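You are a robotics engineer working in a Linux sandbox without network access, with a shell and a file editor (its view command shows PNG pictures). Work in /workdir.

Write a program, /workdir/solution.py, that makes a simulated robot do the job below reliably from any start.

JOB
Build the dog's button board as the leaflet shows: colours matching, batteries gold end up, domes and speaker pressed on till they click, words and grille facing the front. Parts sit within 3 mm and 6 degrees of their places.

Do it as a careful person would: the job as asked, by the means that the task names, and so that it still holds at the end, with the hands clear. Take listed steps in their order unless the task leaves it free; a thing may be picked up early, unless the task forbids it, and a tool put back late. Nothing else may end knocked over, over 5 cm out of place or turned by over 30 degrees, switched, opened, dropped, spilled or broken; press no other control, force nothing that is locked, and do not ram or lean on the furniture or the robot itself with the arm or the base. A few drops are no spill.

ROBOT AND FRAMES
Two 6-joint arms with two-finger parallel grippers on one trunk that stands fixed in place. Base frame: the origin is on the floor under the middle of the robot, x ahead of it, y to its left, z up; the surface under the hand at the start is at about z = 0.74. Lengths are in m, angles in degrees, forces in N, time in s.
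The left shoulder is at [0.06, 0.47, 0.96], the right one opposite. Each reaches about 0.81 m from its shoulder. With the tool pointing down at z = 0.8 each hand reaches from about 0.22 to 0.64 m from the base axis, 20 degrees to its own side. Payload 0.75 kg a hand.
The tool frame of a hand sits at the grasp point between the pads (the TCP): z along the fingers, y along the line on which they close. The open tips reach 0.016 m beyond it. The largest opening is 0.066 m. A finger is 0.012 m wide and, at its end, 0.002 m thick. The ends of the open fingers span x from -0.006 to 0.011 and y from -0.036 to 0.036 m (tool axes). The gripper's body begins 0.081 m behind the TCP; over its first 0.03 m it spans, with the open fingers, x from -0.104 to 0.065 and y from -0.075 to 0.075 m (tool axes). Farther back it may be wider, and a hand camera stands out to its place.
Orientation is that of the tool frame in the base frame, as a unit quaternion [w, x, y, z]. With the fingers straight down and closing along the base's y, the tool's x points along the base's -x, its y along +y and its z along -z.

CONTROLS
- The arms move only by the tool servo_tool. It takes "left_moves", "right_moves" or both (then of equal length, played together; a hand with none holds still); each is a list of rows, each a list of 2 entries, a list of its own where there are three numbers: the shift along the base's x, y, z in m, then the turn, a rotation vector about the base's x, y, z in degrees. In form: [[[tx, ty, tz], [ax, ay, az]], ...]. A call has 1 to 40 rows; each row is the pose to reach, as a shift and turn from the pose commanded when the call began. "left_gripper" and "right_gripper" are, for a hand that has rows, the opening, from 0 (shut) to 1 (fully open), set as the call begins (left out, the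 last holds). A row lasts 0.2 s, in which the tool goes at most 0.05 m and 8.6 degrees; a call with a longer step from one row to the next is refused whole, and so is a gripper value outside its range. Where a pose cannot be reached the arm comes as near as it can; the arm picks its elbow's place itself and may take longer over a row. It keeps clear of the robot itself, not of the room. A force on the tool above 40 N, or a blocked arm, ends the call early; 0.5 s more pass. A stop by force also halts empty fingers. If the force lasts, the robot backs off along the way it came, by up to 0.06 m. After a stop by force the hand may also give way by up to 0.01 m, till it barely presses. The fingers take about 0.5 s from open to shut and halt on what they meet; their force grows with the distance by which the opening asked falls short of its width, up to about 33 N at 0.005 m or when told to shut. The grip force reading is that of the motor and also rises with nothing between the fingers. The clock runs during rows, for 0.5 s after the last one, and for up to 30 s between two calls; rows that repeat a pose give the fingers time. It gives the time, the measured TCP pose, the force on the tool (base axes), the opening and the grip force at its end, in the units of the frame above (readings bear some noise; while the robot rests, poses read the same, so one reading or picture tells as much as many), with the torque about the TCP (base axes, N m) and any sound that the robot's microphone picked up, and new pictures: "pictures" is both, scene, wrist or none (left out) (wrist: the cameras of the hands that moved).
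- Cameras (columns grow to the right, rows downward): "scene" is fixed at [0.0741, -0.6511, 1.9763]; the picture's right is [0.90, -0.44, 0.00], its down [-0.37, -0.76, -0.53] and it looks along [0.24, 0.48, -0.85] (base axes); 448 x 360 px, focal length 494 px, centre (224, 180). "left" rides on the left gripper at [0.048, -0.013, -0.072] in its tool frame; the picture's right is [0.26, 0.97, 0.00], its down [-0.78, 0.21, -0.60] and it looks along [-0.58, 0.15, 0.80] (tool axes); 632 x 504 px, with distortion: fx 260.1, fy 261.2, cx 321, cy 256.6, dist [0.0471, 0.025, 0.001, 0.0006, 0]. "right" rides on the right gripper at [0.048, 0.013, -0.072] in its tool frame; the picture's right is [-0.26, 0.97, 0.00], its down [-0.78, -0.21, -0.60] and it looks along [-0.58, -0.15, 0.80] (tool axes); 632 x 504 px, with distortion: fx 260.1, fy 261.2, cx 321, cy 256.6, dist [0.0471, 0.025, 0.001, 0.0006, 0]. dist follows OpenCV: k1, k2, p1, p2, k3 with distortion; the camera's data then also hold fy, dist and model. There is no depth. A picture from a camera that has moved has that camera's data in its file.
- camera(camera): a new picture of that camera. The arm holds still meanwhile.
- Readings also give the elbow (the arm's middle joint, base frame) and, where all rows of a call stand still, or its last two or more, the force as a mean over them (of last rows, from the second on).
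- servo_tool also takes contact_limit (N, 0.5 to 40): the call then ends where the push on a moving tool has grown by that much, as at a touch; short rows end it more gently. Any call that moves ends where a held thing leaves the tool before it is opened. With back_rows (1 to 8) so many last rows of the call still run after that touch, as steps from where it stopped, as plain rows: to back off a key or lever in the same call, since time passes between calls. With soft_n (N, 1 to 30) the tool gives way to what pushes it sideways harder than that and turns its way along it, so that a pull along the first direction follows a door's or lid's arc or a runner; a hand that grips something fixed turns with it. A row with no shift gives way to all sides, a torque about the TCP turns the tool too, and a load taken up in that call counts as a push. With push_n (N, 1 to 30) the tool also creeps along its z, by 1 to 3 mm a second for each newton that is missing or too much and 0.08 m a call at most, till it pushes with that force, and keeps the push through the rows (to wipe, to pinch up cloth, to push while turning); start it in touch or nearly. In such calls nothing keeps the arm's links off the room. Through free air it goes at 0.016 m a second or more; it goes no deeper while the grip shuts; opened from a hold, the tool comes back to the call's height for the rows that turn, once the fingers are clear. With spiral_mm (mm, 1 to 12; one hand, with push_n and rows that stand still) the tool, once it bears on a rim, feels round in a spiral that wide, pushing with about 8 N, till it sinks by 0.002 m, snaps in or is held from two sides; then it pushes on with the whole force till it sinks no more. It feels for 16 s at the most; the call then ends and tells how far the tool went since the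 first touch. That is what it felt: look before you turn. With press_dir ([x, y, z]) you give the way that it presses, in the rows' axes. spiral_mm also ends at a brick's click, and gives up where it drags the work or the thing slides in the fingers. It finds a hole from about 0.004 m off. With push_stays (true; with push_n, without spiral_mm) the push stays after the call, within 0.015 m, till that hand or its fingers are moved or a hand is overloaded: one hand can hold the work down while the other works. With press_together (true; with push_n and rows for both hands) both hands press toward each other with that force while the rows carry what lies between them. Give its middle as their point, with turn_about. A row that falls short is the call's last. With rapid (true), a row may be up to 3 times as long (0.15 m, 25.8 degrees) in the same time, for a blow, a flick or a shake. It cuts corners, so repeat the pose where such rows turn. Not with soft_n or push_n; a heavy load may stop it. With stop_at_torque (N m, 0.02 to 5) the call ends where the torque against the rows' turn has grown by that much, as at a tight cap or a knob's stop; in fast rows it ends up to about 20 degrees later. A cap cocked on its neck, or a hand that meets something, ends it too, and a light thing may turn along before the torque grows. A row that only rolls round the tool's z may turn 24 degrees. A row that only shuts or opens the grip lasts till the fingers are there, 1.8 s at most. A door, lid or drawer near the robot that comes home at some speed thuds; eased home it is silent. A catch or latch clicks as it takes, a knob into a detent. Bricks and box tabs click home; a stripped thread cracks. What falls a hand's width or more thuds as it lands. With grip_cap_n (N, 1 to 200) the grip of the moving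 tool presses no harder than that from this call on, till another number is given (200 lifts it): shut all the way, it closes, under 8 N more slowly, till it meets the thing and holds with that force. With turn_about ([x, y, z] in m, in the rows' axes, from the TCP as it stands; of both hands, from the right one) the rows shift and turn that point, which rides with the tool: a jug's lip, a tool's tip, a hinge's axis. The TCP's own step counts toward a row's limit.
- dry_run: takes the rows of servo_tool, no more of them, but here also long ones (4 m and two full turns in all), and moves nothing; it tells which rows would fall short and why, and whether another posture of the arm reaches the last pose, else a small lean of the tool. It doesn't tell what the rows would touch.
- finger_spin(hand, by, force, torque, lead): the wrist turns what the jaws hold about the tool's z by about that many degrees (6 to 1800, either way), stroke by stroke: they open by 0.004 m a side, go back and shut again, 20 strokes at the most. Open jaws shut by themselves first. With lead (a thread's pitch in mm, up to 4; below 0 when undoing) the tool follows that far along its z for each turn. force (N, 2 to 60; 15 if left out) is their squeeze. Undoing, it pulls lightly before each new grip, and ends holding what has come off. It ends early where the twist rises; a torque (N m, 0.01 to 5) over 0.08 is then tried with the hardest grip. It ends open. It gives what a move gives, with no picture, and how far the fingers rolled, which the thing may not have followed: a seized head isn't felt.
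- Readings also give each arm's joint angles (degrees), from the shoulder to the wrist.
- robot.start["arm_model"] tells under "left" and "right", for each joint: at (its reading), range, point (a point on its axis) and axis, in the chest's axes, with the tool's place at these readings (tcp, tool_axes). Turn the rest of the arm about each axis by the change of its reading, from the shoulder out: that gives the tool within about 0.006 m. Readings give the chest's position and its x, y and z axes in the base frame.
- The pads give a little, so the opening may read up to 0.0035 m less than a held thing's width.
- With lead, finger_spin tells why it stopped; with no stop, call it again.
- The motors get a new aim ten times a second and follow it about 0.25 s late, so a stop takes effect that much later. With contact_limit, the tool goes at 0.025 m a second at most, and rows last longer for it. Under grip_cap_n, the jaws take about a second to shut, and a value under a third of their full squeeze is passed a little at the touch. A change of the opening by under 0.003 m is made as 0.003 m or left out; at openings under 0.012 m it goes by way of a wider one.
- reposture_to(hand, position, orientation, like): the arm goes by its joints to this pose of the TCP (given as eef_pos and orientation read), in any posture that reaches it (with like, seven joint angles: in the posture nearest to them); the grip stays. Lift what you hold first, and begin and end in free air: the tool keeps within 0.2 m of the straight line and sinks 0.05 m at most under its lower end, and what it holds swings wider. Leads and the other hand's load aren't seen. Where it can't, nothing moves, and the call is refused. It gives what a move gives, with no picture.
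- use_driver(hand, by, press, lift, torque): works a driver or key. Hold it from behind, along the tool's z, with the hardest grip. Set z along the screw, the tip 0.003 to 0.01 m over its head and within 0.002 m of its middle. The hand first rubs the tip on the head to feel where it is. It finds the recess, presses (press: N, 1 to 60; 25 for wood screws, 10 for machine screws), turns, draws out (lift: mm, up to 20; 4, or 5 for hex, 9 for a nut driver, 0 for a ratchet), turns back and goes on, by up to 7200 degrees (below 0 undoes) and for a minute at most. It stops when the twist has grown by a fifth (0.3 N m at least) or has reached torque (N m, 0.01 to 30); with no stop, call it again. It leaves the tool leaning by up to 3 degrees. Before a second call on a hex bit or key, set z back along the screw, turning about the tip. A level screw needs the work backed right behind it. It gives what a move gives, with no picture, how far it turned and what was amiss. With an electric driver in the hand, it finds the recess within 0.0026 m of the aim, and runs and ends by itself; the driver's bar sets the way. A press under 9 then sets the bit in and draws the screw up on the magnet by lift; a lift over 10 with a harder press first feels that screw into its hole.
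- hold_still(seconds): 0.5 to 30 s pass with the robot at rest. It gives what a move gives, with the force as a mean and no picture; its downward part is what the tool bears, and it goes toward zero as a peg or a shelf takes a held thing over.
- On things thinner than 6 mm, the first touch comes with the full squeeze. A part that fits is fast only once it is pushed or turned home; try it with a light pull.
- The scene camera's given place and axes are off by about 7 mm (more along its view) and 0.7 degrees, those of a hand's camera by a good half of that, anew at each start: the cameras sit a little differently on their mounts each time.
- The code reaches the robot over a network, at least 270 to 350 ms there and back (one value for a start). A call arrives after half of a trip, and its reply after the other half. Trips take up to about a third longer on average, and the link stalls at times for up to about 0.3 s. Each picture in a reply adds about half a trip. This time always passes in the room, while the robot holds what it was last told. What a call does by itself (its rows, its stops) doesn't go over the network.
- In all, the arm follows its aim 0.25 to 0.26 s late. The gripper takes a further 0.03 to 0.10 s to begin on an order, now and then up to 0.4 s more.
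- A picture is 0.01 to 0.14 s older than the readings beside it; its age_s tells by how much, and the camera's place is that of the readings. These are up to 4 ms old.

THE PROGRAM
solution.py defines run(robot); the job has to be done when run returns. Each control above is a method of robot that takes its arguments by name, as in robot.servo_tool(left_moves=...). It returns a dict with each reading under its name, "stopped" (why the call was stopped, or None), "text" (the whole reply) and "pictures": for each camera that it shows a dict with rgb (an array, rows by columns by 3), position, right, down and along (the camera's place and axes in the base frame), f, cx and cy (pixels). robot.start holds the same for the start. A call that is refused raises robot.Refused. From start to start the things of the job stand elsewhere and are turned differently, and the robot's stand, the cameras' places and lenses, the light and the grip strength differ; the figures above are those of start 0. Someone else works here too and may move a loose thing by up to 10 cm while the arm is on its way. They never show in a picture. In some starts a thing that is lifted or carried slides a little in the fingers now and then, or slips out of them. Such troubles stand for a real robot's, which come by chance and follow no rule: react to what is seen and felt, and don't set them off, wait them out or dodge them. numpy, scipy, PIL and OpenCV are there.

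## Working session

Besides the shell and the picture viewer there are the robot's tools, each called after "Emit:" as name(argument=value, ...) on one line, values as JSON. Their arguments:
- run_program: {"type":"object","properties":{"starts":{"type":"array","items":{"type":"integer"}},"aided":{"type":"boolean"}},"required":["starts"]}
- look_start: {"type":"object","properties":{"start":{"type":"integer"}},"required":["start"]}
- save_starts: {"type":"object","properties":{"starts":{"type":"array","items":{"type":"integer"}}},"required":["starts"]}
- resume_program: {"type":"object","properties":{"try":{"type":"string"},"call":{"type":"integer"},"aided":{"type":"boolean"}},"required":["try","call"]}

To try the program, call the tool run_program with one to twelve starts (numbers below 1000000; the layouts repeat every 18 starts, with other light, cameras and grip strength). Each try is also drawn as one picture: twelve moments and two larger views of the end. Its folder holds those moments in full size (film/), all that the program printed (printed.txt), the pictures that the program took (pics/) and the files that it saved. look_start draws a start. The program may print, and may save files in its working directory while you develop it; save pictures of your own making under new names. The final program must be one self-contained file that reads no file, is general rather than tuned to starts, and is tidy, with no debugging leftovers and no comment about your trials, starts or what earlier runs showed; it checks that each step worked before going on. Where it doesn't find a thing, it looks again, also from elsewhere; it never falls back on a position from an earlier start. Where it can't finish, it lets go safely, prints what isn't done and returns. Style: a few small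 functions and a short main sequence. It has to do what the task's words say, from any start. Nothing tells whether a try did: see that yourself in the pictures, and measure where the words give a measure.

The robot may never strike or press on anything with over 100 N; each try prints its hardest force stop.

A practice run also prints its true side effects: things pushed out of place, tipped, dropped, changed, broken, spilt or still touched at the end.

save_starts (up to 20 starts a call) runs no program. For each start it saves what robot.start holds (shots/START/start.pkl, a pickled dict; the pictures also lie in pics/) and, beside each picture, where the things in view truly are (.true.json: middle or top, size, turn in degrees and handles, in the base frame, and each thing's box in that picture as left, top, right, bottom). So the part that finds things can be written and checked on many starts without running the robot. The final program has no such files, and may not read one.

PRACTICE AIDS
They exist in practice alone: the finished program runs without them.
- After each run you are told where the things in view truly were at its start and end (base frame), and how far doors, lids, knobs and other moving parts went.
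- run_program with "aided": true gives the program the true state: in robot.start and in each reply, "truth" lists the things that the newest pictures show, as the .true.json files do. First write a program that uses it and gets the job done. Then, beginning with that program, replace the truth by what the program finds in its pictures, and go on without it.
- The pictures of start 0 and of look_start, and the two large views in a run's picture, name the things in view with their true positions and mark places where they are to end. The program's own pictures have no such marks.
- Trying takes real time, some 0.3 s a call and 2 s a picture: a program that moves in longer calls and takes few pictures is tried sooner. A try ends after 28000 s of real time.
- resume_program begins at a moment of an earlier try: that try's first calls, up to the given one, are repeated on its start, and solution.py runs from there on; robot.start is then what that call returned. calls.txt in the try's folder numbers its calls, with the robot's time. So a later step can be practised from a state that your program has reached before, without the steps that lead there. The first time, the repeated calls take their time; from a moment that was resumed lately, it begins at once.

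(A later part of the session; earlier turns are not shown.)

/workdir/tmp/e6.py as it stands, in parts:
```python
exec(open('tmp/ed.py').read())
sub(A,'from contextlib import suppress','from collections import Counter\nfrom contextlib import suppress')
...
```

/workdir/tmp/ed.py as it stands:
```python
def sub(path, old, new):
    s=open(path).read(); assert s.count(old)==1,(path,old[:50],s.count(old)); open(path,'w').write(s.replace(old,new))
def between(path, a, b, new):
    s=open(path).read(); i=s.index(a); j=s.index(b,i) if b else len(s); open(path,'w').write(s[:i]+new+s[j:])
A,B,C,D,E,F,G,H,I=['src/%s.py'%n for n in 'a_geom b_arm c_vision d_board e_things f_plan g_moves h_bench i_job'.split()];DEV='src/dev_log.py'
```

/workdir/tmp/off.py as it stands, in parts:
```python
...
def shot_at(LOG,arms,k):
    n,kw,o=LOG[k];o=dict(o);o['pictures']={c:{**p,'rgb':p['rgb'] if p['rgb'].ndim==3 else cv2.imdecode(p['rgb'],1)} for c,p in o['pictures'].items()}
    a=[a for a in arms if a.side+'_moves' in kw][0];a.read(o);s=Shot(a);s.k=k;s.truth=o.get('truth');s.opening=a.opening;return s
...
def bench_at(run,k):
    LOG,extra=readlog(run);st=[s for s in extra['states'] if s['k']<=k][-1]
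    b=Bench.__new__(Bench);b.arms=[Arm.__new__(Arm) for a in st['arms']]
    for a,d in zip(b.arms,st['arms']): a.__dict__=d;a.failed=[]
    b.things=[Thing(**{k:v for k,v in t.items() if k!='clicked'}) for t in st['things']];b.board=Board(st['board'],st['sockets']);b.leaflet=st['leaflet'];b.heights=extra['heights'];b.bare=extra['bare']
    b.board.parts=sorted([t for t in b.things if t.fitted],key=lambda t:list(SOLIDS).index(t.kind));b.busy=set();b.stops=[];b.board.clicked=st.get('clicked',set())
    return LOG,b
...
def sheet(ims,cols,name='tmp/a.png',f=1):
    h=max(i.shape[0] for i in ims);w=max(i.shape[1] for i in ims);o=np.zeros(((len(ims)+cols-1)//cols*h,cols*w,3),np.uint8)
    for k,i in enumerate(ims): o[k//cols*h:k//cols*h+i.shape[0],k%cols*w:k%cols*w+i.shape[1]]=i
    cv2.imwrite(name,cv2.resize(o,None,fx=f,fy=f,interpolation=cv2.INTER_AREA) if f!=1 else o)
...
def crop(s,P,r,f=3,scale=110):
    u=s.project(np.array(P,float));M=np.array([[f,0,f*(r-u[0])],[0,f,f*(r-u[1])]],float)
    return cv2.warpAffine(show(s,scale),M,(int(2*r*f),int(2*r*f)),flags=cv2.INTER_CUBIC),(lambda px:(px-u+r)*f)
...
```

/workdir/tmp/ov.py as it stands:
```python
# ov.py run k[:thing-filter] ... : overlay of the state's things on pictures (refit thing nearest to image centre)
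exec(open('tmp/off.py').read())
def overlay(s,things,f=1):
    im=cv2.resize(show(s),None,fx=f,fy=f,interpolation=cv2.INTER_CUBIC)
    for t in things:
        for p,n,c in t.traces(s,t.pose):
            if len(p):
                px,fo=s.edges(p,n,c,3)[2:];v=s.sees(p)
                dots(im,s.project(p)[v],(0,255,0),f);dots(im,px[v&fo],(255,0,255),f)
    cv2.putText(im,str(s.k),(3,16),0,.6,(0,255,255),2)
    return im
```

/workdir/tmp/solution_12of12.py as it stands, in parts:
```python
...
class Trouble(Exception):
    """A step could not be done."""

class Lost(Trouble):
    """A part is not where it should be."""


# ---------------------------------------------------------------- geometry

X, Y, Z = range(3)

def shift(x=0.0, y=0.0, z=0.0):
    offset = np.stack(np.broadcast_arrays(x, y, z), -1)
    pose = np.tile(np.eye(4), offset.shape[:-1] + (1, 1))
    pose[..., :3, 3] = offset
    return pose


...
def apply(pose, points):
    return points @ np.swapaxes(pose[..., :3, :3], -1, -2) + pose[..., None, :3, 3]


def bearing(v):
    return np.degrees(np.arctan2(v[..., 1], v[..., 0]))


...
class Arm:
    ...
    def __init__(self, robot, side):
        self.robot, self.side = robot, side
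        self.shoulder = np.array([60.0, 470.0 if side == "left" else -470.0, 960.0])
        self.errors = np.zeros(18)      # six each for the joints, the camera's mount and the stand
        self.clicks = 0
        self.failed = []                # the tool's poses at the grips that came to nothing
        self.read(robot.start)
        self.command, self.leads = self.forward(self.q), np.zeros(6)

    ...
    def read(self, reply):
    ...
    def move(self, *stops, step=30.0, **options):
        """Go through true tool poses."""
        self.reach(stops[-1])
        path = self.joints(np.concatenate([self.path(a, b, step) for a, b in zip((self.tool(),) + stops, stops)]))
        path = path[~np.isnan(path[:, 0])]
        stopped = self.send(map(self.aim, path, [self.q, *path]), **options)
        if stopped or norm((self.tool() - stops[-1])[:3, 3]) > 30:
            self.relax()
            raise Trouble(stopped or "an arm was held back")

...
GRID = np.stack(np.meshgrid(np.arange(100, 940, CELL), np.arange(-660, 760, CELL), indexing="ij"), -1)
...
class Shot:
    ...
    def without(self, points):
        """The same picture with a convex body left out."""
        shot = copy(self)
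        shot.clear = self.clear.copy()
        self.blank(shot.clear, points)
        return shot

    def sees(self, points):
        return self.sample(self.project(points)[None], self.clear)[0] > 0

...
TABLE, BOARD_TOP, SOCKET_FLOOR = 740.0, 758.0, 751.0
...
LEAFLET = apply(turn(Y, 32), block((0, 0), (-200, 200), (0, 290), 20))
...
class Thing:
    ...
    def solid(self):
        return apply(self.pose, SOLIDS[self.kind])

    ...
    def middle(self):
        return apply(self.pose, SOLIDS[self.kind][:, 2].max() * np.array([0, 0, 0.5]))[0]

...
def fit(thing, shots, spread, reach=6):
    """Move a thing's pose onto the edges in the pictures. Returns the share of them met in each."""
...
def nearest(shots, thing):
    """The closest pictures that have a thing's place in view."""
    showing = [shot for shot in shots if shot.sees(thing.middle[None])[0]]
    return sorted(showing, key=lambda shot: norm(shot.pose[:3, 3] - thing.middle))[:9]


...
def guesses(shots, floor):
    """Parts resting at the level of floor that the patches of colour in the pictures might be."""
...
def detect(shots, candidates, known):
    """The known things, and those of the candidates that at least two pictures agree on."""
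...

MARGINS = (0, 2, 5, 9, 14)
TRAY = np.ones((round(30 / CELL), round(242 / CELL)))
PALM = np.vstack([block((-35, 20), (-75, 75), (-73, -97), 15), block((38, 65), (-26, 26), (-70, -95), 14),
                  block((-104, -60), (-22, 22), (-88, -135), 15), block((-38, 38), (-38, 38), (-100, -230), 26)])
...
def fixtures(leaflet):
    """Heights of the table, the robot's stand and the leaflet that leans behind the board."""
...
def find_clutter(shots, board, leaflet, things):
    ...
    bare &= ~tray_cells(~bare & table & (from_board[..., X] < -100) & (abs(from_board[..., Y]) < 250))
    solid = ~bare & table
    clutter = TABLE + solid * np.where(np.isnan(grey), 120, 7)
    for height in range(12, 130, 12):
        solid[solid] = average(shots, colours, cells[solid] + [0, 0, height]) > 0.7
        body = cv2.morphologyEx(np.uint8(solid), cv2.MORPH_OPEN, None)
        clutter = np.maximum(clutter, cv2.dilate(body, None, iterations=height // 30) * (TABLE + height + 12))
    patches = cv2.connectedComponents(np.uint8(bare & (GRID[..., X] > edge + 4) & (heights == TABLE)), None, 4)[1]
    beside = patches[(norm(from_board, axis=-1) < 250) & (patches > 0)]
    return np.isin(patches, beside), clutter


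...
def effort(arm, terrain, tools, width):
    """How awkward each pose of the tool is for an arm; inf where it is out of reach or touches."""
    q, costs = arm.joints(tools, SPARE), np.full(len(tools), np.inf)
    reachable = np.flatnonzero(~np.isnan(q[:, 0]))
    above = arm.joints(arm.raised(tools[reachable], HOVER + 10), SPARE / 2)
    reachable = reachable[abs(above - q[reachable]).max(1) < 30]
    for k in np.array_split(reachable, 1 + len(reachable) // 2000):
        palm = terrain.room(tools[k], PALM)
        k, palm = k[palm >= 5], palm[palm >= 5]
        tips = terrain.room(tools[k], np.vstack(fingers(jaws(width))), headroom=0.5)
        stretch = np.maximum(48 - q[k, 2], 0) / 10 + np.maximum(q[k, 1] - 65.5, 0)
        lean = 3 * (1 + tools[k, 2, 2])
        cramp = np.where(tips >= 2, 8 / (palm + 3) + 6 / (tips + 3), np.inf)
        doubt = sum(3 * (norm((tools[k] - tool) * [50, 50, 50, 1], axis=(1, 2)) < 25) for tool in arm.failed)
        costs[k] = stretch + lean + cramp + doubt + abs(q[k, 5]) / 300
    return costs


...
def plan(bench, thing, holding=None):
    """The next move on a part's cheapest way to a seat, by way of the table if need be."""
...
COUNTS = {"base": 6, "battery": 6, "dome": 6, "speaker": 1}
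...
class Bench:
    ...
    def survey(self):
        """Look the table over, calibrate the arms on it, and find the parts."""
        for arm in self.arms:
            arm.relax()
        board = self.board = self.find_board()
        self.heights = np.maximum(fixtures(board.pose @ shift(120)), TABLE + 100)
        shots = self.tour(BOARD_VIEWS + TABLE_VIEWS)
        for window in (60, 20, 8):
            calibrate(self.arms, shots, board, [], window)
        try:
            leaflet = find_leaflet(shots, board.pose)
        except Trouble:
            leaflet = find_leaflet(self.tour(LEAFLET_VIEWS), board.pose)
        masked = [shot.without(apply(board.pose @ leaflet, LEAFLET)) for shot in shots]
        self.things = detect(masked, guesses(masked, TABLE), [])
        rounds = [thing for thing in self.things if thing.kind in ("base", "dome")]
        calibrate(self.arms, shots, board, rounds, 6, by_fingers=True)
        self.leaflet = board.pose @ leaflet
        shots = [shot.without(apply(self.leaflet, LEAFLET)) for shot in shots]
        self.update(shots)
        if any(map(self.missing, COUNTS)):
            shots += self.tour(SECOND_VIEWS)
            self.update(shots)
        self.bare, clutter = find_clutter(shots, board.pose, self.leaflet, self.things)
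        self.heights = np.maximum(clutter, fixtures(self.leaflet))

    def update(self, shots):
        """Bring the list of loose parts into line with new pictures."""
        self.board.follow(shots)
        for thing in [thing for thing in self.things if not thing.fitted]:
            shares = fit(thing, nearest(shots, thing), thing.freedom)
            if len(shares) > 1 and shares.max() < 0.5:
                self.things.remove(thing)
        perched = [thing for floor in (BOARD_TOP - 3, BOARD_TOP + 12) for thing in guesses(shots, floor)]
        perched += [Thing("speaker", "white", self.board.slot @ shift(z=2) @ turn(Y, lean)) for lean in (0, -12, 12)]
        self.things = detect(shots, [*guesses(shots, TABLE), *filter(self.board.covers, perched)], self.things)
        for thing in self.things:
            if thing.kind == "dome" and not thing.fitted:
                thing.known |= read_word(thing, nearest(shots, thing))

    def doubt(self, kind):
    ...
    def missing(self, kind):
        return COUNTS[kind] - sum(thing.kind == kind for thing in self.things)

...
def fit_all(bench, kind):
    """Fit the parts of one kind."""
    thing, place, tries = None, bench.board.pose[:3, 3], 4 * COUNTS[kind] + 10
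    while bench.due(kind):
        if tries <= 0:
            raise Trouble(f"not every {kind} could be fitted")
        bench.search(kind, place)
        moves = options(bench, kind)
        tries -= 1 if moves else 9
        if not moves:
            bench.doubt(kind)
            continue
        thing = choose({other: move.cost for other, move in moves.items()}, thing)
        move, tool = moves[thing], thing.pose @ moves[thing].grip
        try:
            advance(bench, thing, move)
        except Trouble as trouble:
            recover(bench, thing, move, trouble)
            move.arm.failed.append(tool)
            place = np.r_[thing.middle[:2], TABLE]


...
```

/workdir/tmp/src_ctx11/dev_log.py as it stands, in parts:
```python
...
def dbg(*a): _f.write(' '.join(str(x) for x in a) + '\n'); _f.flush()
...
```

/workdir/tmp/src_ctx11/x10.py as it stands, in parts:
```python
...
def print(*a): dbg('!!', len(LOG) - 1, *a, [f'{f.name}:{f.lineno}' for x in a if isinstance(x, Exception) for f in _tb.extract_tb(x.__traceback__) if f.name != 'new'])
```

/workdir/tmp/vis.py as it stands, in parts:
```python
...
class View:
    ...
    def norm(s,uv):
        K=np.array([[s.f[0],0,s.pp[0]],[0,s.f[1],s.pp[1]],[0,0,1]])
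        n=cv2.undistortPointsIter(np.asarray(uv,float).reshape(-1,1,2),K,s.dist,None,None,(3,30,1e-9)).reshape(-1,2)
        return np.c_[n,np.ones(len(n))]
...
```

```bash
cd /workdir && cat src/x10.py; cat > tmp/bt3.py <<'EOF'
exec(open('tmp/ov.py').read())
run='038_start93'
LOG,b=bench_at(run,338)
ims=[]
for k in (340,445,479,514,543,554):
    while 'right' not in (LOG[k][2].get('pictures') or {}): k+=1
    s=shot_at(LOG,b.arms,k);ims.append(overlay(s,[t for t in b.things if t.kind=='speaker']))
print([(str(t),t.middle,bearing(t.pose[:3,0])) for t in b.things if norm(t.middle[:2]-[210,-160])<120])
print([(t['name'],t['centre'],t.get('size')) for t in LOG[340][2]['truth']])
sheet(ims,3)
EOF
python3 tmp/bt3.py
```

```text
import random as _r
_carry, _N = carry, Counter()
_WHEN = {k: set(_r.sample(range(7), 2)) for k in COUNTS}; _WHEN['speaker'] = {0}
def carry(bench, thing, move):
    n = _N[thing.kind]; _N[thing.kind] += 1
    if n in _WHEN[thing.kind] and LOG[0][2].get('truth'):
        arm = move.arm
        load = np.vstack([hand(move.width), apply(inv(move.grip), SOLIDS[thing.kind][::3])])
        stops = route(arm, bench.terrain(thing), arm.over(rim(thing, move), 34), load)
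        path = np.concatenate([arm.path(a, b, 30) for a, b in zip([arm.tool()] + stops, stops)])
        k = _r.randrange(len(path))
        arm.move(*path[:k + 1], step=40)
        p = (arm.tool() @ inv(move.grip))[:3, 3]
        arm.rest(3, opening=min(move.width + 12, 66)); arm.rest(3, opening=0)
        dbg('!! DROP', len(LOG) - 1, thing, p, 'on board', apply(inv(bench.board.pose), p[None])[0])
        raise Trouble('injected')
    return _carry(bench, thing, move)
def print(*a): dbg('!!', len(LOG) - 1, *a, [f'{f.name}:{f.lineno}' for x in a if isinstance(x, Exception) for f in _tb.extract_tb(x.__traceback__) if f.name != 'new'])
[('white speaker', array([ 258.5, -110.6,  763. ]), np.float64(-179.17586575212846)), ('gold battery', array([213.4, -42.9, 753.8]), np.float64(0.0)), ('red dome', array([ 295.1, -213.3,  751. ]), np.float64(10.5)), ('gold battery', array([ 203.6, -158.9,  753.4]), np.float64(0.0))]
[('button board', [0.404, 0.094, 0.749], [0.25, 0.21, 0.018]), ('red button base', [0.421, 0.173, 0.761], [0.054, 0.054, 0.021]), ('short battery', [0.418, 0.335, 0.753], [0.016, 0.016, 0.027]), ('yellow button base', [0.422, 0.095, 0.761], [0.054, 0.054, 0.021]), ('short battery', [0.258, 0.268, 0.753], [0.016, 0.016, 0.027]), ('blue button base', [0.424, 0.015, 0.761], [0.054, 0.054, 0.021]), ('short battery', [0.216, -0.046, 0.753], [0.016, 0.016, 0.027]), ('green button base', [0.343, 0.172, 0.761], [0.054, 0.054, 0.021]), ('short battery', [0.357, -0.217, 0.753], [0.016, 0.016, 0.027]), ('orange button base', [0.344, 0.094, 0.761], [0.054, 0.054, 0.021]), ('short battery', [0.206, -0.162, 0.753], [0.016, 0.016, 0.027]), ('purple button base', [0.345, 0.016, 0.761], [0.054, 0.054, 0.021]), ('short battery', [0.312, -0.066, 0.753], [0.016, 0.016, 0.027]), ('red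 dome', [0.297, -0.216, 0.751], [0.054, 0.054, 0.022]), ('blue dome', [0.328, -0.129, 0.751], [0.054, 0.054, 0.022]), ('green dome', [0.461, -0.197, 0.751], [0.054, 0.054, 0.022])]
```

View /workdir/tmp/a.png

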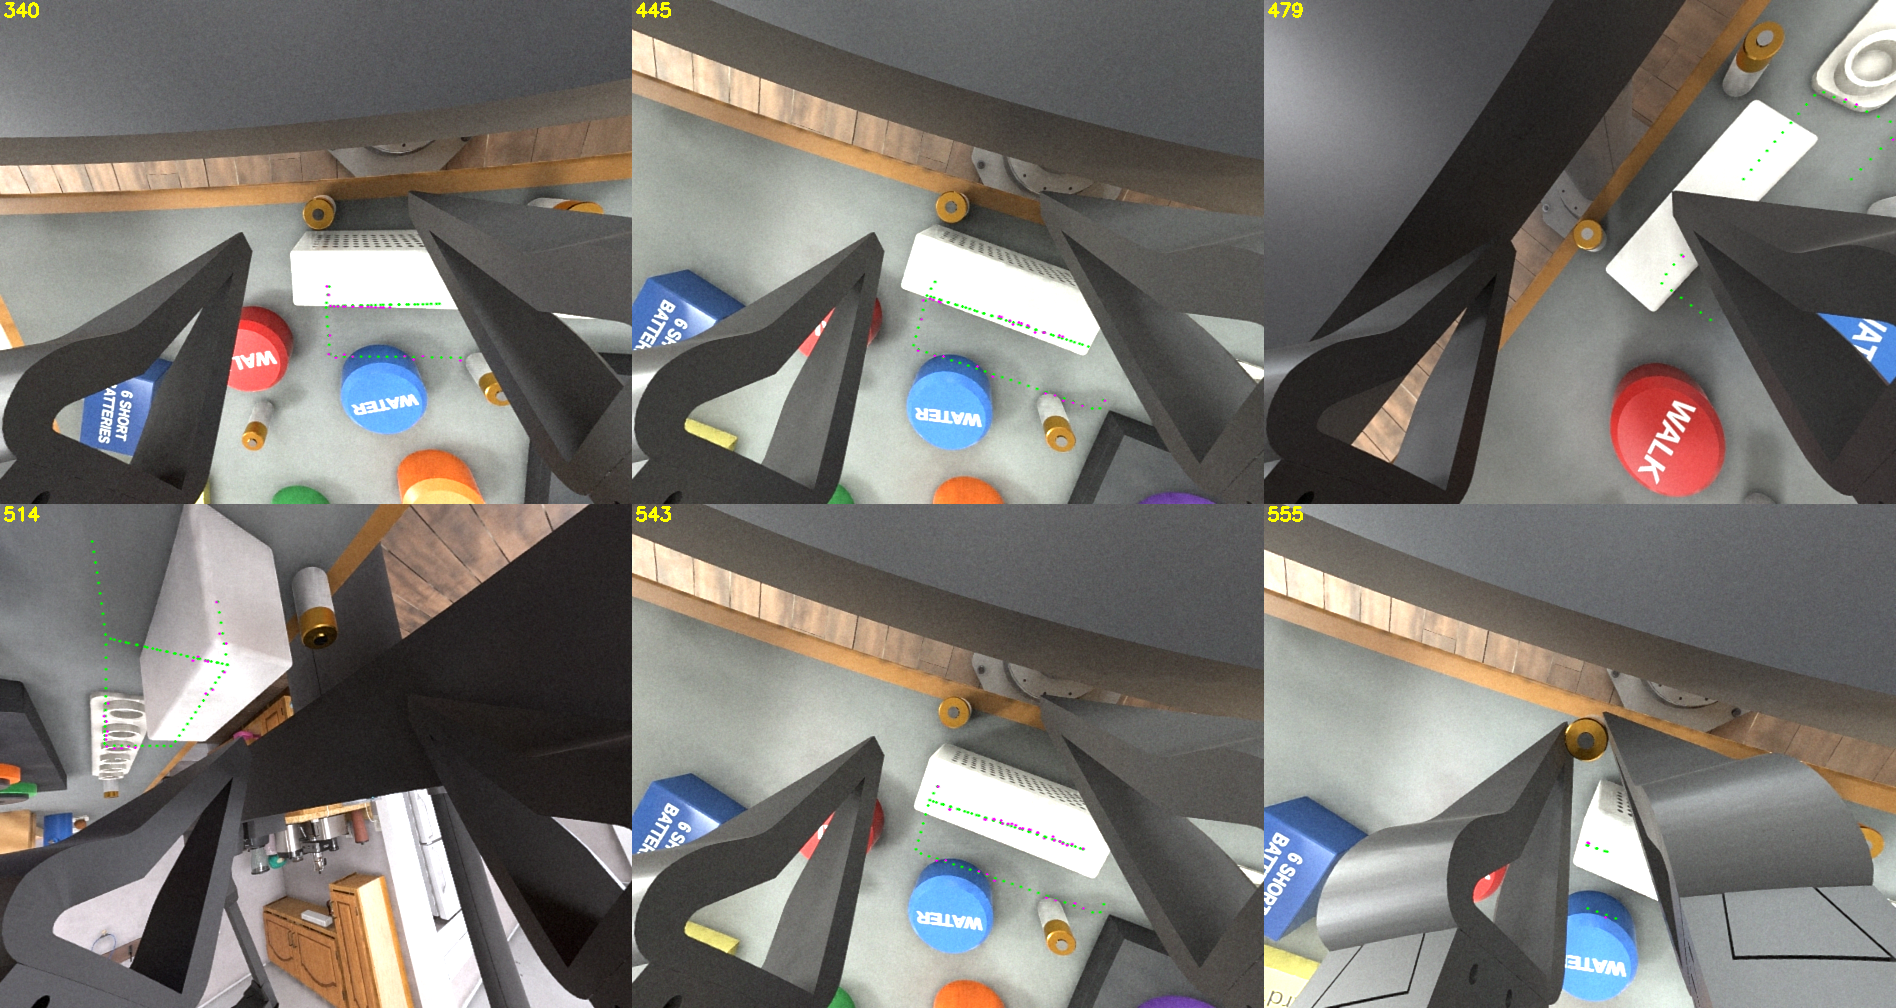

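```bash
cd /workdir && cat > tmp/up.py <<'EOF'
# shares of each loose thing at the updates in mid-run, beside its distance from the truth where known
exec(open('tmp/off.py').read())
import re
for run in sys.argv[1:]:
    ups=[tuple(map(int,m)) for m in re.findall(r'update (\d+) (\d+)',open(f'runs/{run}/dbg.txt').read())]
    LOG,extra=readlog(run)
    readlog_=readlog;readlog=lambda r:(LOG,extra)
    for k,n in [u for u in ups if u[0]>extra['states'][0]['k']][:6]:
        _,b=bench_at(run,k-1)
        ks=[j for j in range(1,k+1) if LOG[j][2].get('pictures')][-n:]
        S=[shot_at(LOG,b.arms,j).without(apply(b.leaflet,LEAFLET)) for j in ks]
        T=[t for s in S for t in s.truth or []]
        for t in b.things:
            if t.fitted: continue
            sh=fit(t,nearest(S,t),t.freedom)
            tr=[np.array(x['centre'])*1000 for x in T if t.kind in x['name'] and (t.kind in('battery','speaker') or t.colour in x['name'])]
            d=min([norm(c-t.middle) for c in tr],default=-1)
            if len(sh)>1 and (t.kind=='speaker' or np.median(sh)<0.55): print(run,k,t,np.round(sh*100),'off',round(d),flush=True)
    readlog=readlog_
EOF
ls runs | grep -E "^03[678]" | xargs -P 2 -n 9 python3 tmp/up.py 2>&1 | sort > tmp/up.txt; grep speaker tmp/up.txt | cut -c5-100 | head -70; echo; grep -v speaker tmp/up.txt | awk '{ if ($0 !~ /\[(0\. ?)+\]/) print }' | cut -c5-100 | head -50
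```

```text
start85 907 white speaker [32. 59. 48. 32.] off -1
start86 200 white speaker [81. 87.] off -1
start89 195 white speaker [95. 89. 98. 86. 82.] off -1
start89 217 white speaker [98. 93.] off -1
start89 284 white speaker [ 95.  92. 100.  86.  80.] off -1
start91 362 white speaker [83. 81. 93.] off -1
start91 416 white speaker [74. 78. 99.] off -1
start91 572 white speaker [74. 75. 99.] off -1
start91 621 white speaker [66. 98. 93. 88. 91.] off -1
start93 354 white speaker [39. 38. 68. 45.] off -1
start93 367 white speaker [43. 53. 67. 49.] off -1
start93 384 white speaker [45. 44. 69. 51.] off -1
start93 397 white speaker [39. 50. 71. 48.] off -1
start95 219 white speaker [84. 90. 66.] off -1
start95 241 white speaker [82. 92. 74.] off -1
start95 333 white speaker [86. 93. 66.] off -1
start95 355 white speaker [82. 94. 83.] off -1
start96 153 white speaker [ 67.  84.  98.  96. 100.] off -1
start96 175 white speaker [100. 100.] off -1
start96 266 white speaker [ 98.  86.  97. 100.  93.] off -1
start96 288 white speaker [100. 100.] off -1

start89 217 gold battery [32. 37.] off 8
```

```bash
cd /workdir && python3 - <<'EOF'
exec(open('tmp/ed.py').read())
sub(A,'''class Lost(Trouble):
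    """A part is not where it should be."""
''','''class Lost(Trouble):
    """A part is not where it should be."""


class Blocked(Trouble):
    """An arm was stopped on its way."""
''')
sub(B,'''raise Trouble(stopped or "an arm was held back")''','''raise Blocked(stopped or "an arm was held back")''')
sub(B,'''self.failed = []                # the tool's poses at the grips that came to nothing''',
      '''self.failed = []                # the tool's poses at grips that came to nothing, and their weights''')
sub(G,'''        doubt = sum(3 * (norm((tools[k] - tool) * [50, 50, 50, 1], axis=(1, 2)) < 25) for tool in arm.failed)
''','''        doubt = sum(3 * weight * (norm((tools[k] - tool) * [50, 50, 50, 1], axis=(1, 2)) < 25 * weight)
                    for tool, weight in arm.failed)
''')
sub(I,'''move.arm.failed.append(tool)''','''move.arm.failed.append((tool, 3 if isinstance(trouble, Blocked) else 1))''')
sub(F,'''MARGINS = (0, 2, 5, 9, 14)
''','''MARGINS = (0, 2, 5, 9, 14)
NEXT_TABLE = TABLE + 170        # the height that is kept past the table's right end, where a higher one stands
''')
sub(F,'''    beside = patches[(norm(from_board, axis=-1) < 250) & (patches > 0)]
    return np.isin(patches, beside), clutter
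''','''    bare = np.isin(patches, patches[(norm(from_board, axis=-1) < 250) & (patches > 0)])
    end = np.median(GRID[0, bare[bare.any(1)].argmax(1), Y])
    clutter[GRID[..., Y] < end - 24] = NEXT_TABLE
    return bare, clutter
''')
sub(H,'''        self.heights = np.maximum(fixtures(board.pose @ shift(120)), TABLE + 100)
''','''        self.heights = np.maximum(fixtures(board.pose @ shift(120)), TABLE + 100)
        self.heights[GRID[..., Y] < board.pose[Y, 3] - 500] = NEXT_TABLE
''')
sub(H,'''            if len(shares) > 1 and shares.max() < 0.5:
''','''            if len(shares) > 1 and (np.median(shares) < 0.6 if thing.kind == "speaker" else shares.max() < 0.5):
''')
EOF
for r in 89 91 93 95 96; do echo "== $r"; grep "^##\|^!!\|update" runs/038_start$r/dbg.txt | sed 's/np.float64//g; s/array//g; s/\[.fit_all.*//' | cut -c1-170 | awk '/DROP/{n=NR} {l[NR]=$0} END{for(i=n;i<=NR && i<n+7;i++) print l[i]}'; done
```

```text
== 89
!! DROP 1229 orange dome [381.  -47.3 810.4] on board [-40.6 -86.8  70.7]
!! 1230 the orange dome slipped out 
  update 1241 4 [6, 6, 5, 1] [] cpu 247
  update 1291 24 [6, 6, 5, 1] [] cpu 265
  update 1313 10 [6, 6, 5, 1] [] cpu 271
## 1313 purple dome out right (495,-145) az39 t0 J3 65 -> (363,-36) az60 t0 J3 70 FINAL 1.7 lean 0.0 cpu 271
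  update 1356 4 [6, 6, 5, 1] [] cpu 275
== 91
!! DROP 636 gold battery [522.1  59.  806.8] on board [ 21.3 -76.   67. ]
!! 637 the gold battery slipped out 
  update 649 4 [6, 6, 6, 1] [('gold battery', ([460.4,  22. , 765.6]), (-0.0))] cpu 166
  update 657 4 [6, 6, 6, 1] [('gold battery', ([460. ,  21.6, 765.7]), (-0.1))] cpu 174
!! 657 Stopped, as not every battery could be fitted. Not fitted: {'base': 0, 'battery': 1, 'dome': 6, 'speaker': 1} []
== 93
!! DROP 1195 yellow dome [ 522.8 -155.4  792.6] on board [ 117.9 -253.    52.7]
!! 1196 the yellow dome slipped out 
  update 1207 4 [6, 6, 5, 1] [] cpu 251
  update 1257 24 [6, 6, 5, 1] [] cpu 271
  update 1279 10 [6, 6, 5, 1] [] cpu 278
## 1279 yellow dome out right (520,-195) az62 t30 J3 95 -> (418,92) az71 t30 J3 52 FINAL 3.0 lean 0.0 cpu 278
  update 1324 4 [6, 6, 5, 1] [] cpu 281
== 95
!! DROP 158 blue base [573.5 334.8 896.1] on board [151.7 194.3 156.1]
!! 159 the blue base slipped out 
  update 170 4 [5, 6, 6, 1] [] cpu 83
  update 219 24 [5, 6, 6, 1] [] cpu 104
  update 241 10 [5, 6, 6, 1] [] cpu 112
## 241 orange base out left (413,401) az-10 t-5 J3 114 -> (364,138) az-50 t-5 J3 90 FINAL 2.0 lean 0.0 cpu 112
  update 284 4 [5, 6, 6, 1] [] cpu 115
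== 96
!! DROP 92 green base [669.  346.3 899. ] on board [145.9 207.  159.2]
!! 93 the green base slipped out 
  update 104 4 [5, 6, 6, 1] [] cpu 84
  update 153 24 [5, 6, 6, 1] [] cpu 105
  update 175 10 [5, 6, 6, 1] [] cpu 112
## 175 red base out left (592,491) az60 t20 J3 80 -> (539,219) az-30 t20 J3 89 FINAL 2.5 lean 0.0 cpu 113
  update 217 4 [5, 6, 6, 1] [] cpu 116
```

```bash
cd /workdir && cat > tmp/dr.py <<'EOF'
exec(open('tmp/ov.py').read())
ims=[]
for run,k0,k1,name in (('038_start89',1230,1313,'orange dome'),('038_start91',637,657,'battery'),('038_start93',1196,1279,'blue dome'),('038_start95',159,241,'blue button'),('038_start96',93,175,'green button')):
    LOG,b=bench_at(run,k0)
    S=[shot_at(LOG,b.arms,j) for j in range(k0,k1+1) if LOG[j][2].get('pictures')]
    T=[t for s in S for t in s.truth or [] if name in t['name']]
    if name=='battery': P=np.array([460,22,765.])
    elif run[-2:]=='93': P=np.array([291,-48,760.])
    else: P=np.array(T[-1]['centre'])*1000
    print(run,P,T[-1] if T else None)
    S=sorted([s for s in S if s.sees(P[None])[0]],key=lambda s:norm(s.pose[:3,3]-P))[:5]
    row=[crop(s,P,60,3,90)[0] for s in S];ims+=row+[row[0]*0]*(5-len(row))
sheet(ims,5)
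EOF
python3 tmp/dr.py | cut -c1-250
```

```text
Traceback (most recent call last):
  File "/workdir/tmp/dr.py", line 9, in <module>
    else: P=np.array(T[-1]['centre'])*1000
                     ~^^^^
IndexError: list index out of range
```

View /workdir/tmp/a.png

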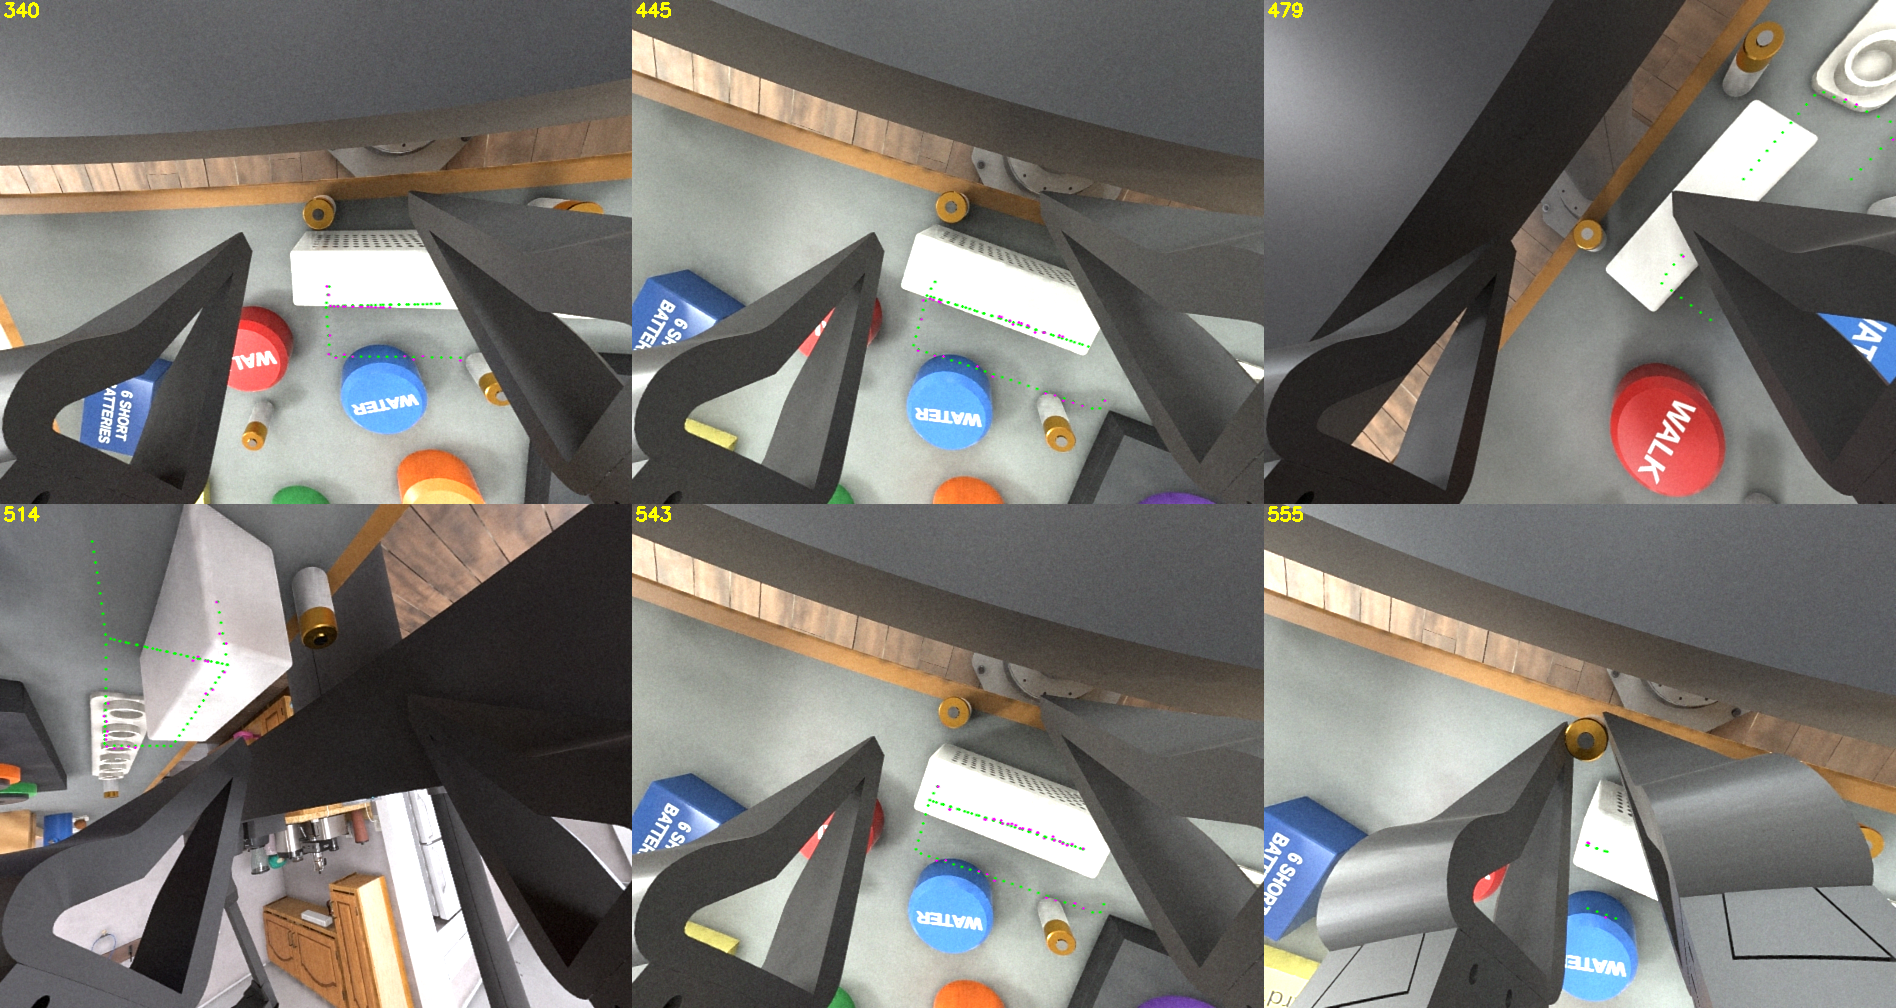

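```bash
cd /workdir && sed -i "s/    elif run\[-2:\]=='93'/    elif run[-2:]=='89': P=np.array([381,-85,760.])\n    elif run[-2:]=='93'/" tmp/dr.py && sed -i 's/crop(s,P,60,3,90)/crop(s,P,75,2.4,90)/' tmp/dr.py && python3 tmp/dr.py | cut -c1-250
```

```text
038_start89 [381. -85. 760.] None
038_start91 [460.  22. 765.] {'name': 'short battery', 'centre': [0.439, 0.056, 0.768], 'size': [0.016, 0.016, 0.027], 'yaw': 164.0, 'tilt': 0, 'foot_top_z': [0.755, 0.782]}
038_start93 [291. -48. 760.] {'name': 'blue dome', 'centre': [0.328, -0.129, 0.751], 'size': [0.054, 0.054, 0.022], 'yaw': -75.0, 'tilt': 0, 'foot_top_z': [0.74, 0.762]}
038_start95 [455. 329. 750.] {'name': 'blue button base', 'centre': [0.455, 0.329, 0.75], 'size': [0.054, 0.054, 0.021], 'yaw': 149.0, 'tilt': 180, 'foot_top_z': [0.74, 0.761]}
038_start96 [535. 496. 750.] {'name': 'green button base', 'centre': [0.535, 0.496, 0.75], 'size': [0.054, 0.054, 0.021], 'yaw': -116.0, 'tilt': 180, 'foot_top_z': [0.74, 0.761]}
```

View /workdir/tmp/a.png

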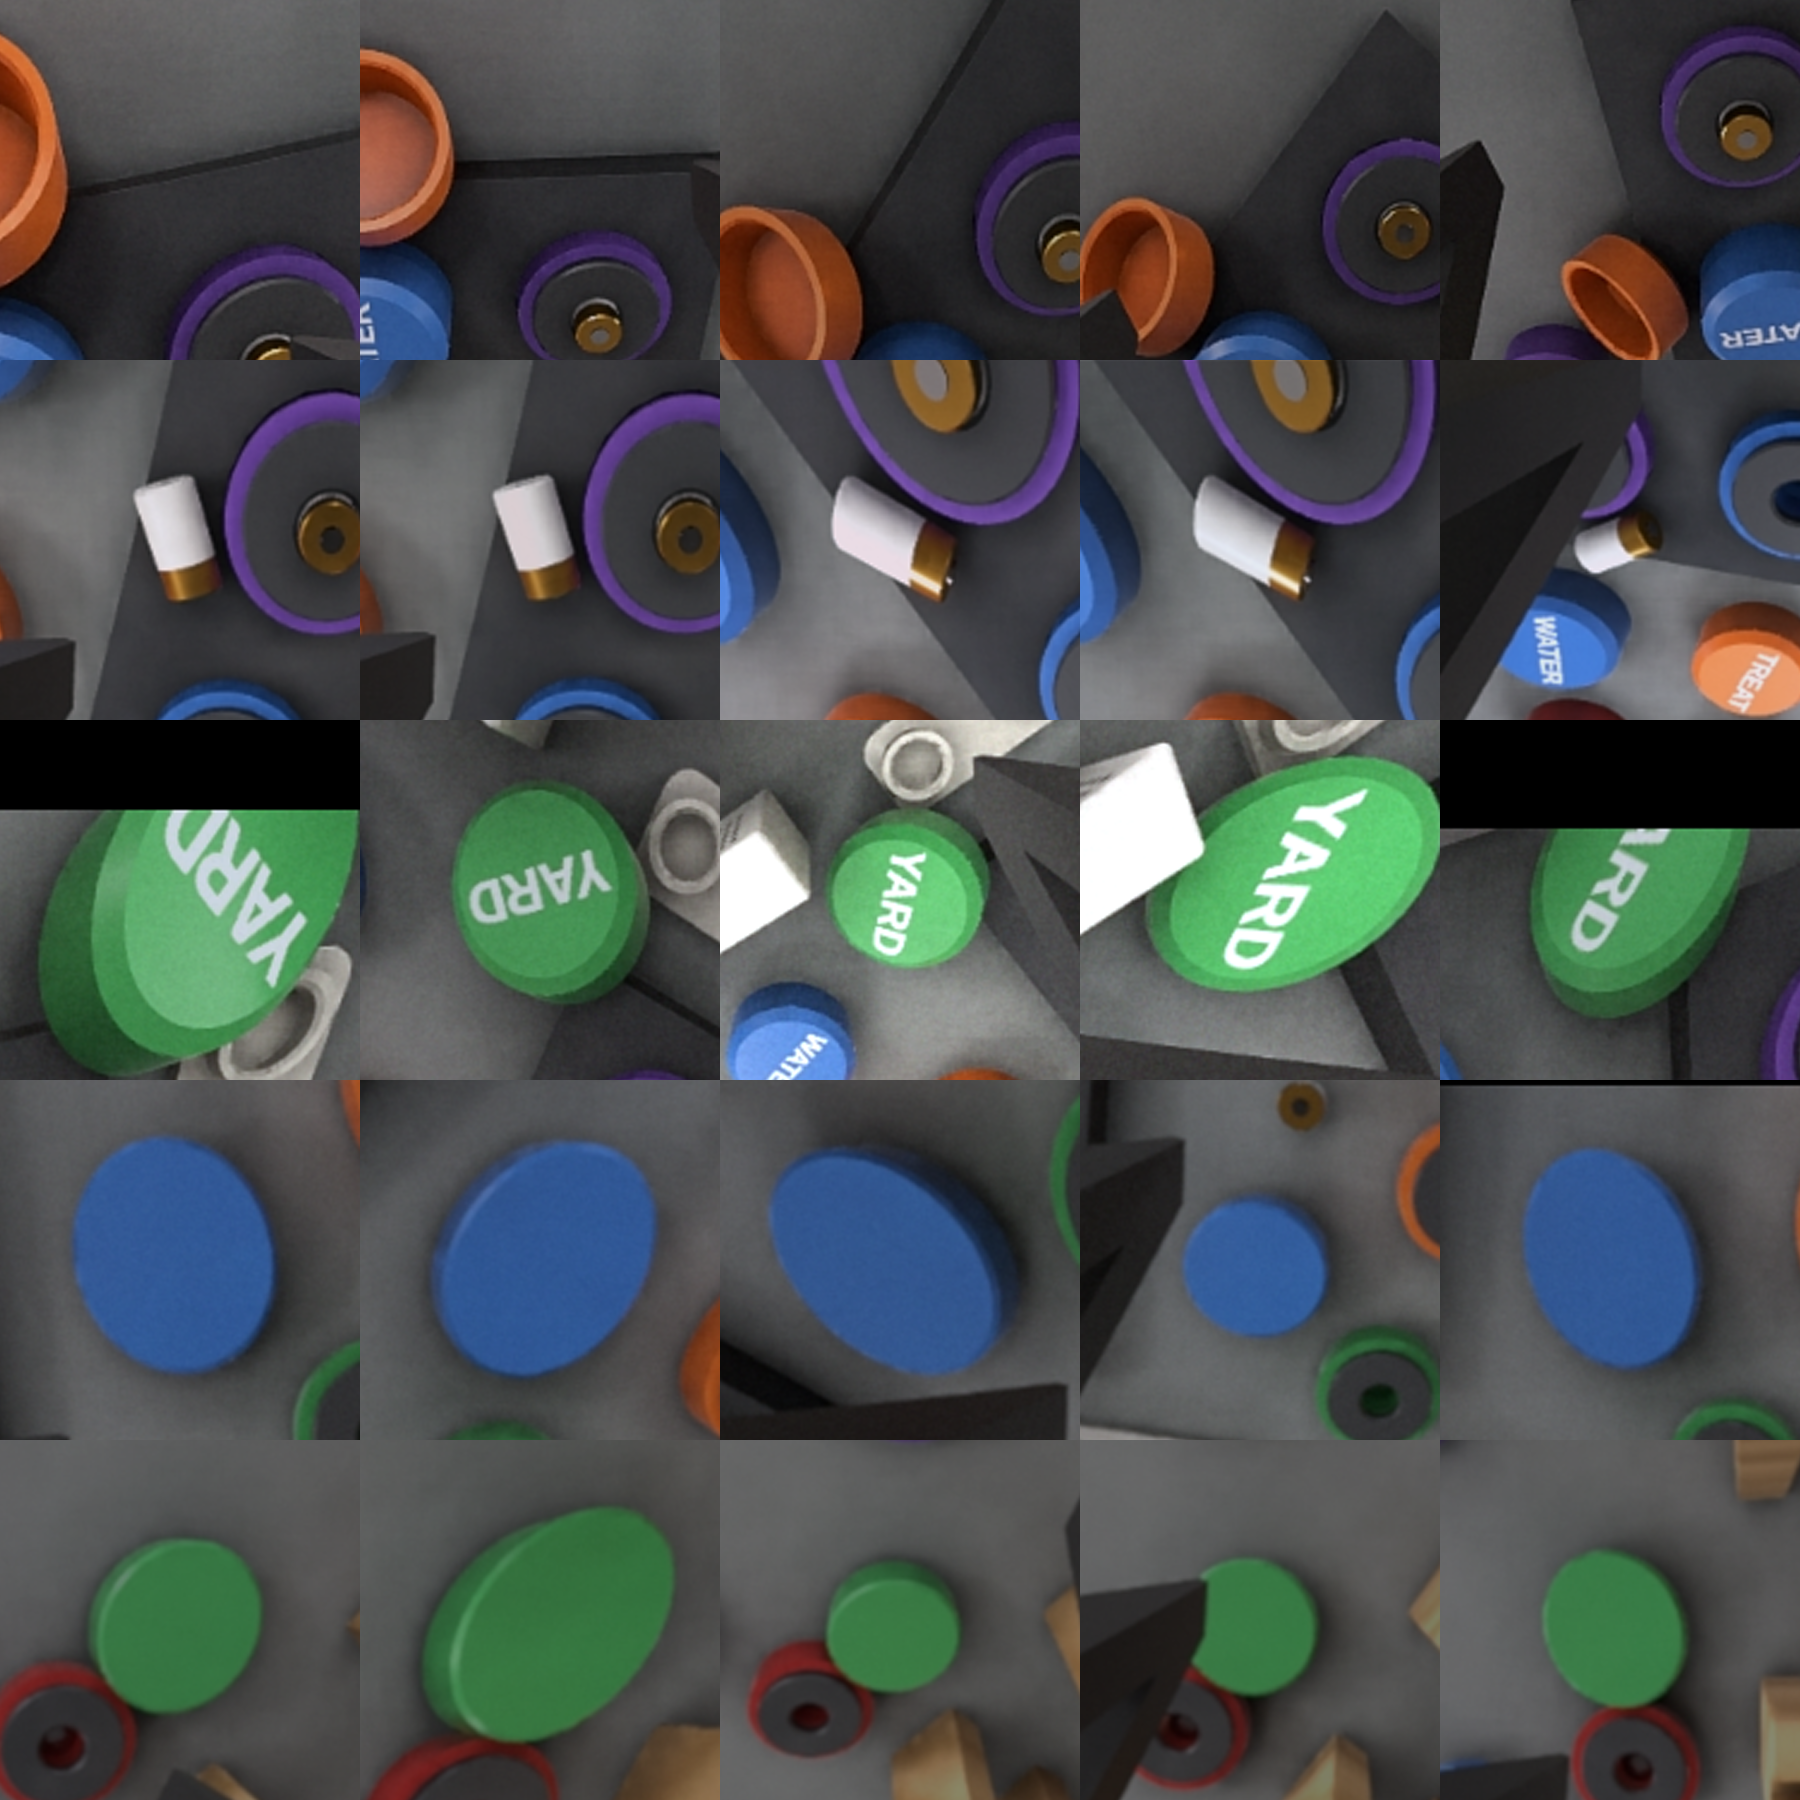

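```bash
cd /workdir && python3 - <<'EOF'
exec(open('tmp/ed.py').read())
sub(H,'''        self.things = detect(shots, [*guesses(shots, TABLE), *filter(self.board.covers, perched)], self.things)
''','''        self.things = detect(shots, [*guesses(shots, TABLE), *filter(self.board.covers, perched)], self.things)
        if self.missing("base") or self.missing("dome"):        # one may lean on something
            leaning = [thing for thing in guesses(shots, TABLE + 10) if thing.kind in ("base", "dome")]
            self.things = detect(shots, leaning, self.things)
''')
EOF
grep "^!!\|update" runs/038_start93/dbg.txt | sed 's/np.float64//g; s/array//g; s/\[.fit_all.*//' | cut -c1-150 | grep -A4 "DROP.*green dome"
cat > tmp/dr2.py <<'EOF'
exec(open('tmp/ov.py').read())
import re
run=sys.argv[1];k0=int(sys.argv[2]);gone=sys.argv[3]
ups=[tuple(map(int,m)) for m in re.findall(r'update (\d+) (\d+)',open(f'runs/{run}/dbg.txt').read())]
LOG,b=bench_at(run,k0);b.things=[t for t in b.things if str(t)!=gone]
for k,n in [u for u in ups if u[0]>k0][:2]:
    ks=[j for j in range(1,k+1) if LOG[j][2].get('pictures')][-n:]
    S=[shot_at(LOG,b.arms,j).without(apply(b.leaflet,LEAFLET)) for j in ks]
    t0=time.time();b.update(S)
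    print(k,[b.missing(c) for c in COUNTS],[(str(t),t.middle,np.degrees(np.arccos(t.pose[2,2])).round(),t.known,t.solid[:,2].min().round()) for t in b.things if str(t)==gone or t.kind=='speaker'],round(time.time()-t0))
    for t in b.things:
        if str(t)==gone:
            m=plan(b,t);print('  plan',m.cost,m.final,m.arm.side);break
EOF
python3 tmp/dr2.py 038_start93 343 none; python3 tmp/dr2.py 038_start95 159 "blue base";  python3 tmp/dr2.py 038_start89 1230 "orange dome"
```

```text
!! DROP 1094 green dome [299.4 -37.6 805.8] on board [-104.2 -131.8   65.9]
!! 1095 the green dome slipped out 
  update 1107 4 [6, 6, 5, 1] [] cpu 221
  update 1157 24 [6, 6, 5, 1] [] cpu 241
  update 1179 10 [6, 6, 5, 1] [] cpu 247
354 [0, 0, 0, 0] [('white speaker', array([ 232.4, -126.9,  763. ]), np.float64(0.0), False, np.float64(740.0))] 3
367 [0, 0, 0, 0] [('white speaker', array([ 232.3, -126.9,  763. ]), np.float64(0.0), False, np.float64(740.0))] 3
170 [1, 0, 0, 0] [('white speaker', array([236.9, -78. , 763. ]), np.float64(0.0), False, np.float64(740.0))] 3
219 [1, 0, 0, 0] [('white speaker', array([236.9, -78.1, 763. ]), np.float64(0.0), False, np.float64(740.0))] 23
1241 [0, 0, 1, 0] [('white speaker', array([ 257.6, -169.5,  763. ]), np.float64(0.0), False, np.float64(740.0))] 4
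1291 [0, 0, 1, 0] [('white speaker', array([ 257.1, -169.2,  763. ]), np.float64(0.0), False, np.float64(740.0))] 22
```

```bash
cd /workdir && python3 tmp/dr2.py 038_start93 1095 "green dome"
```

```text
1107 [0, 0, 0, 0] [('white speaker', array([ 243.8, -108.7,  763. ]), np.float64(0.0), False, np.float64(740.0)), ('green dome', array([289. , -44.6, 759.8]), np.float64(16.0), True, np.float64(742.0))] 4
  plan 2.1995564 True left
1157 [0, 0, 0, 0] [('white speaker', array([ 243.5, -109.1,  763. ]), np.float64(0.0), False, np.float64(740.0)), ('green dome', array([288.8, -44.7, 759.8]), np.float64(16.0), True, np.float64(742.0))] 16
  plan 2.1988 True left
```

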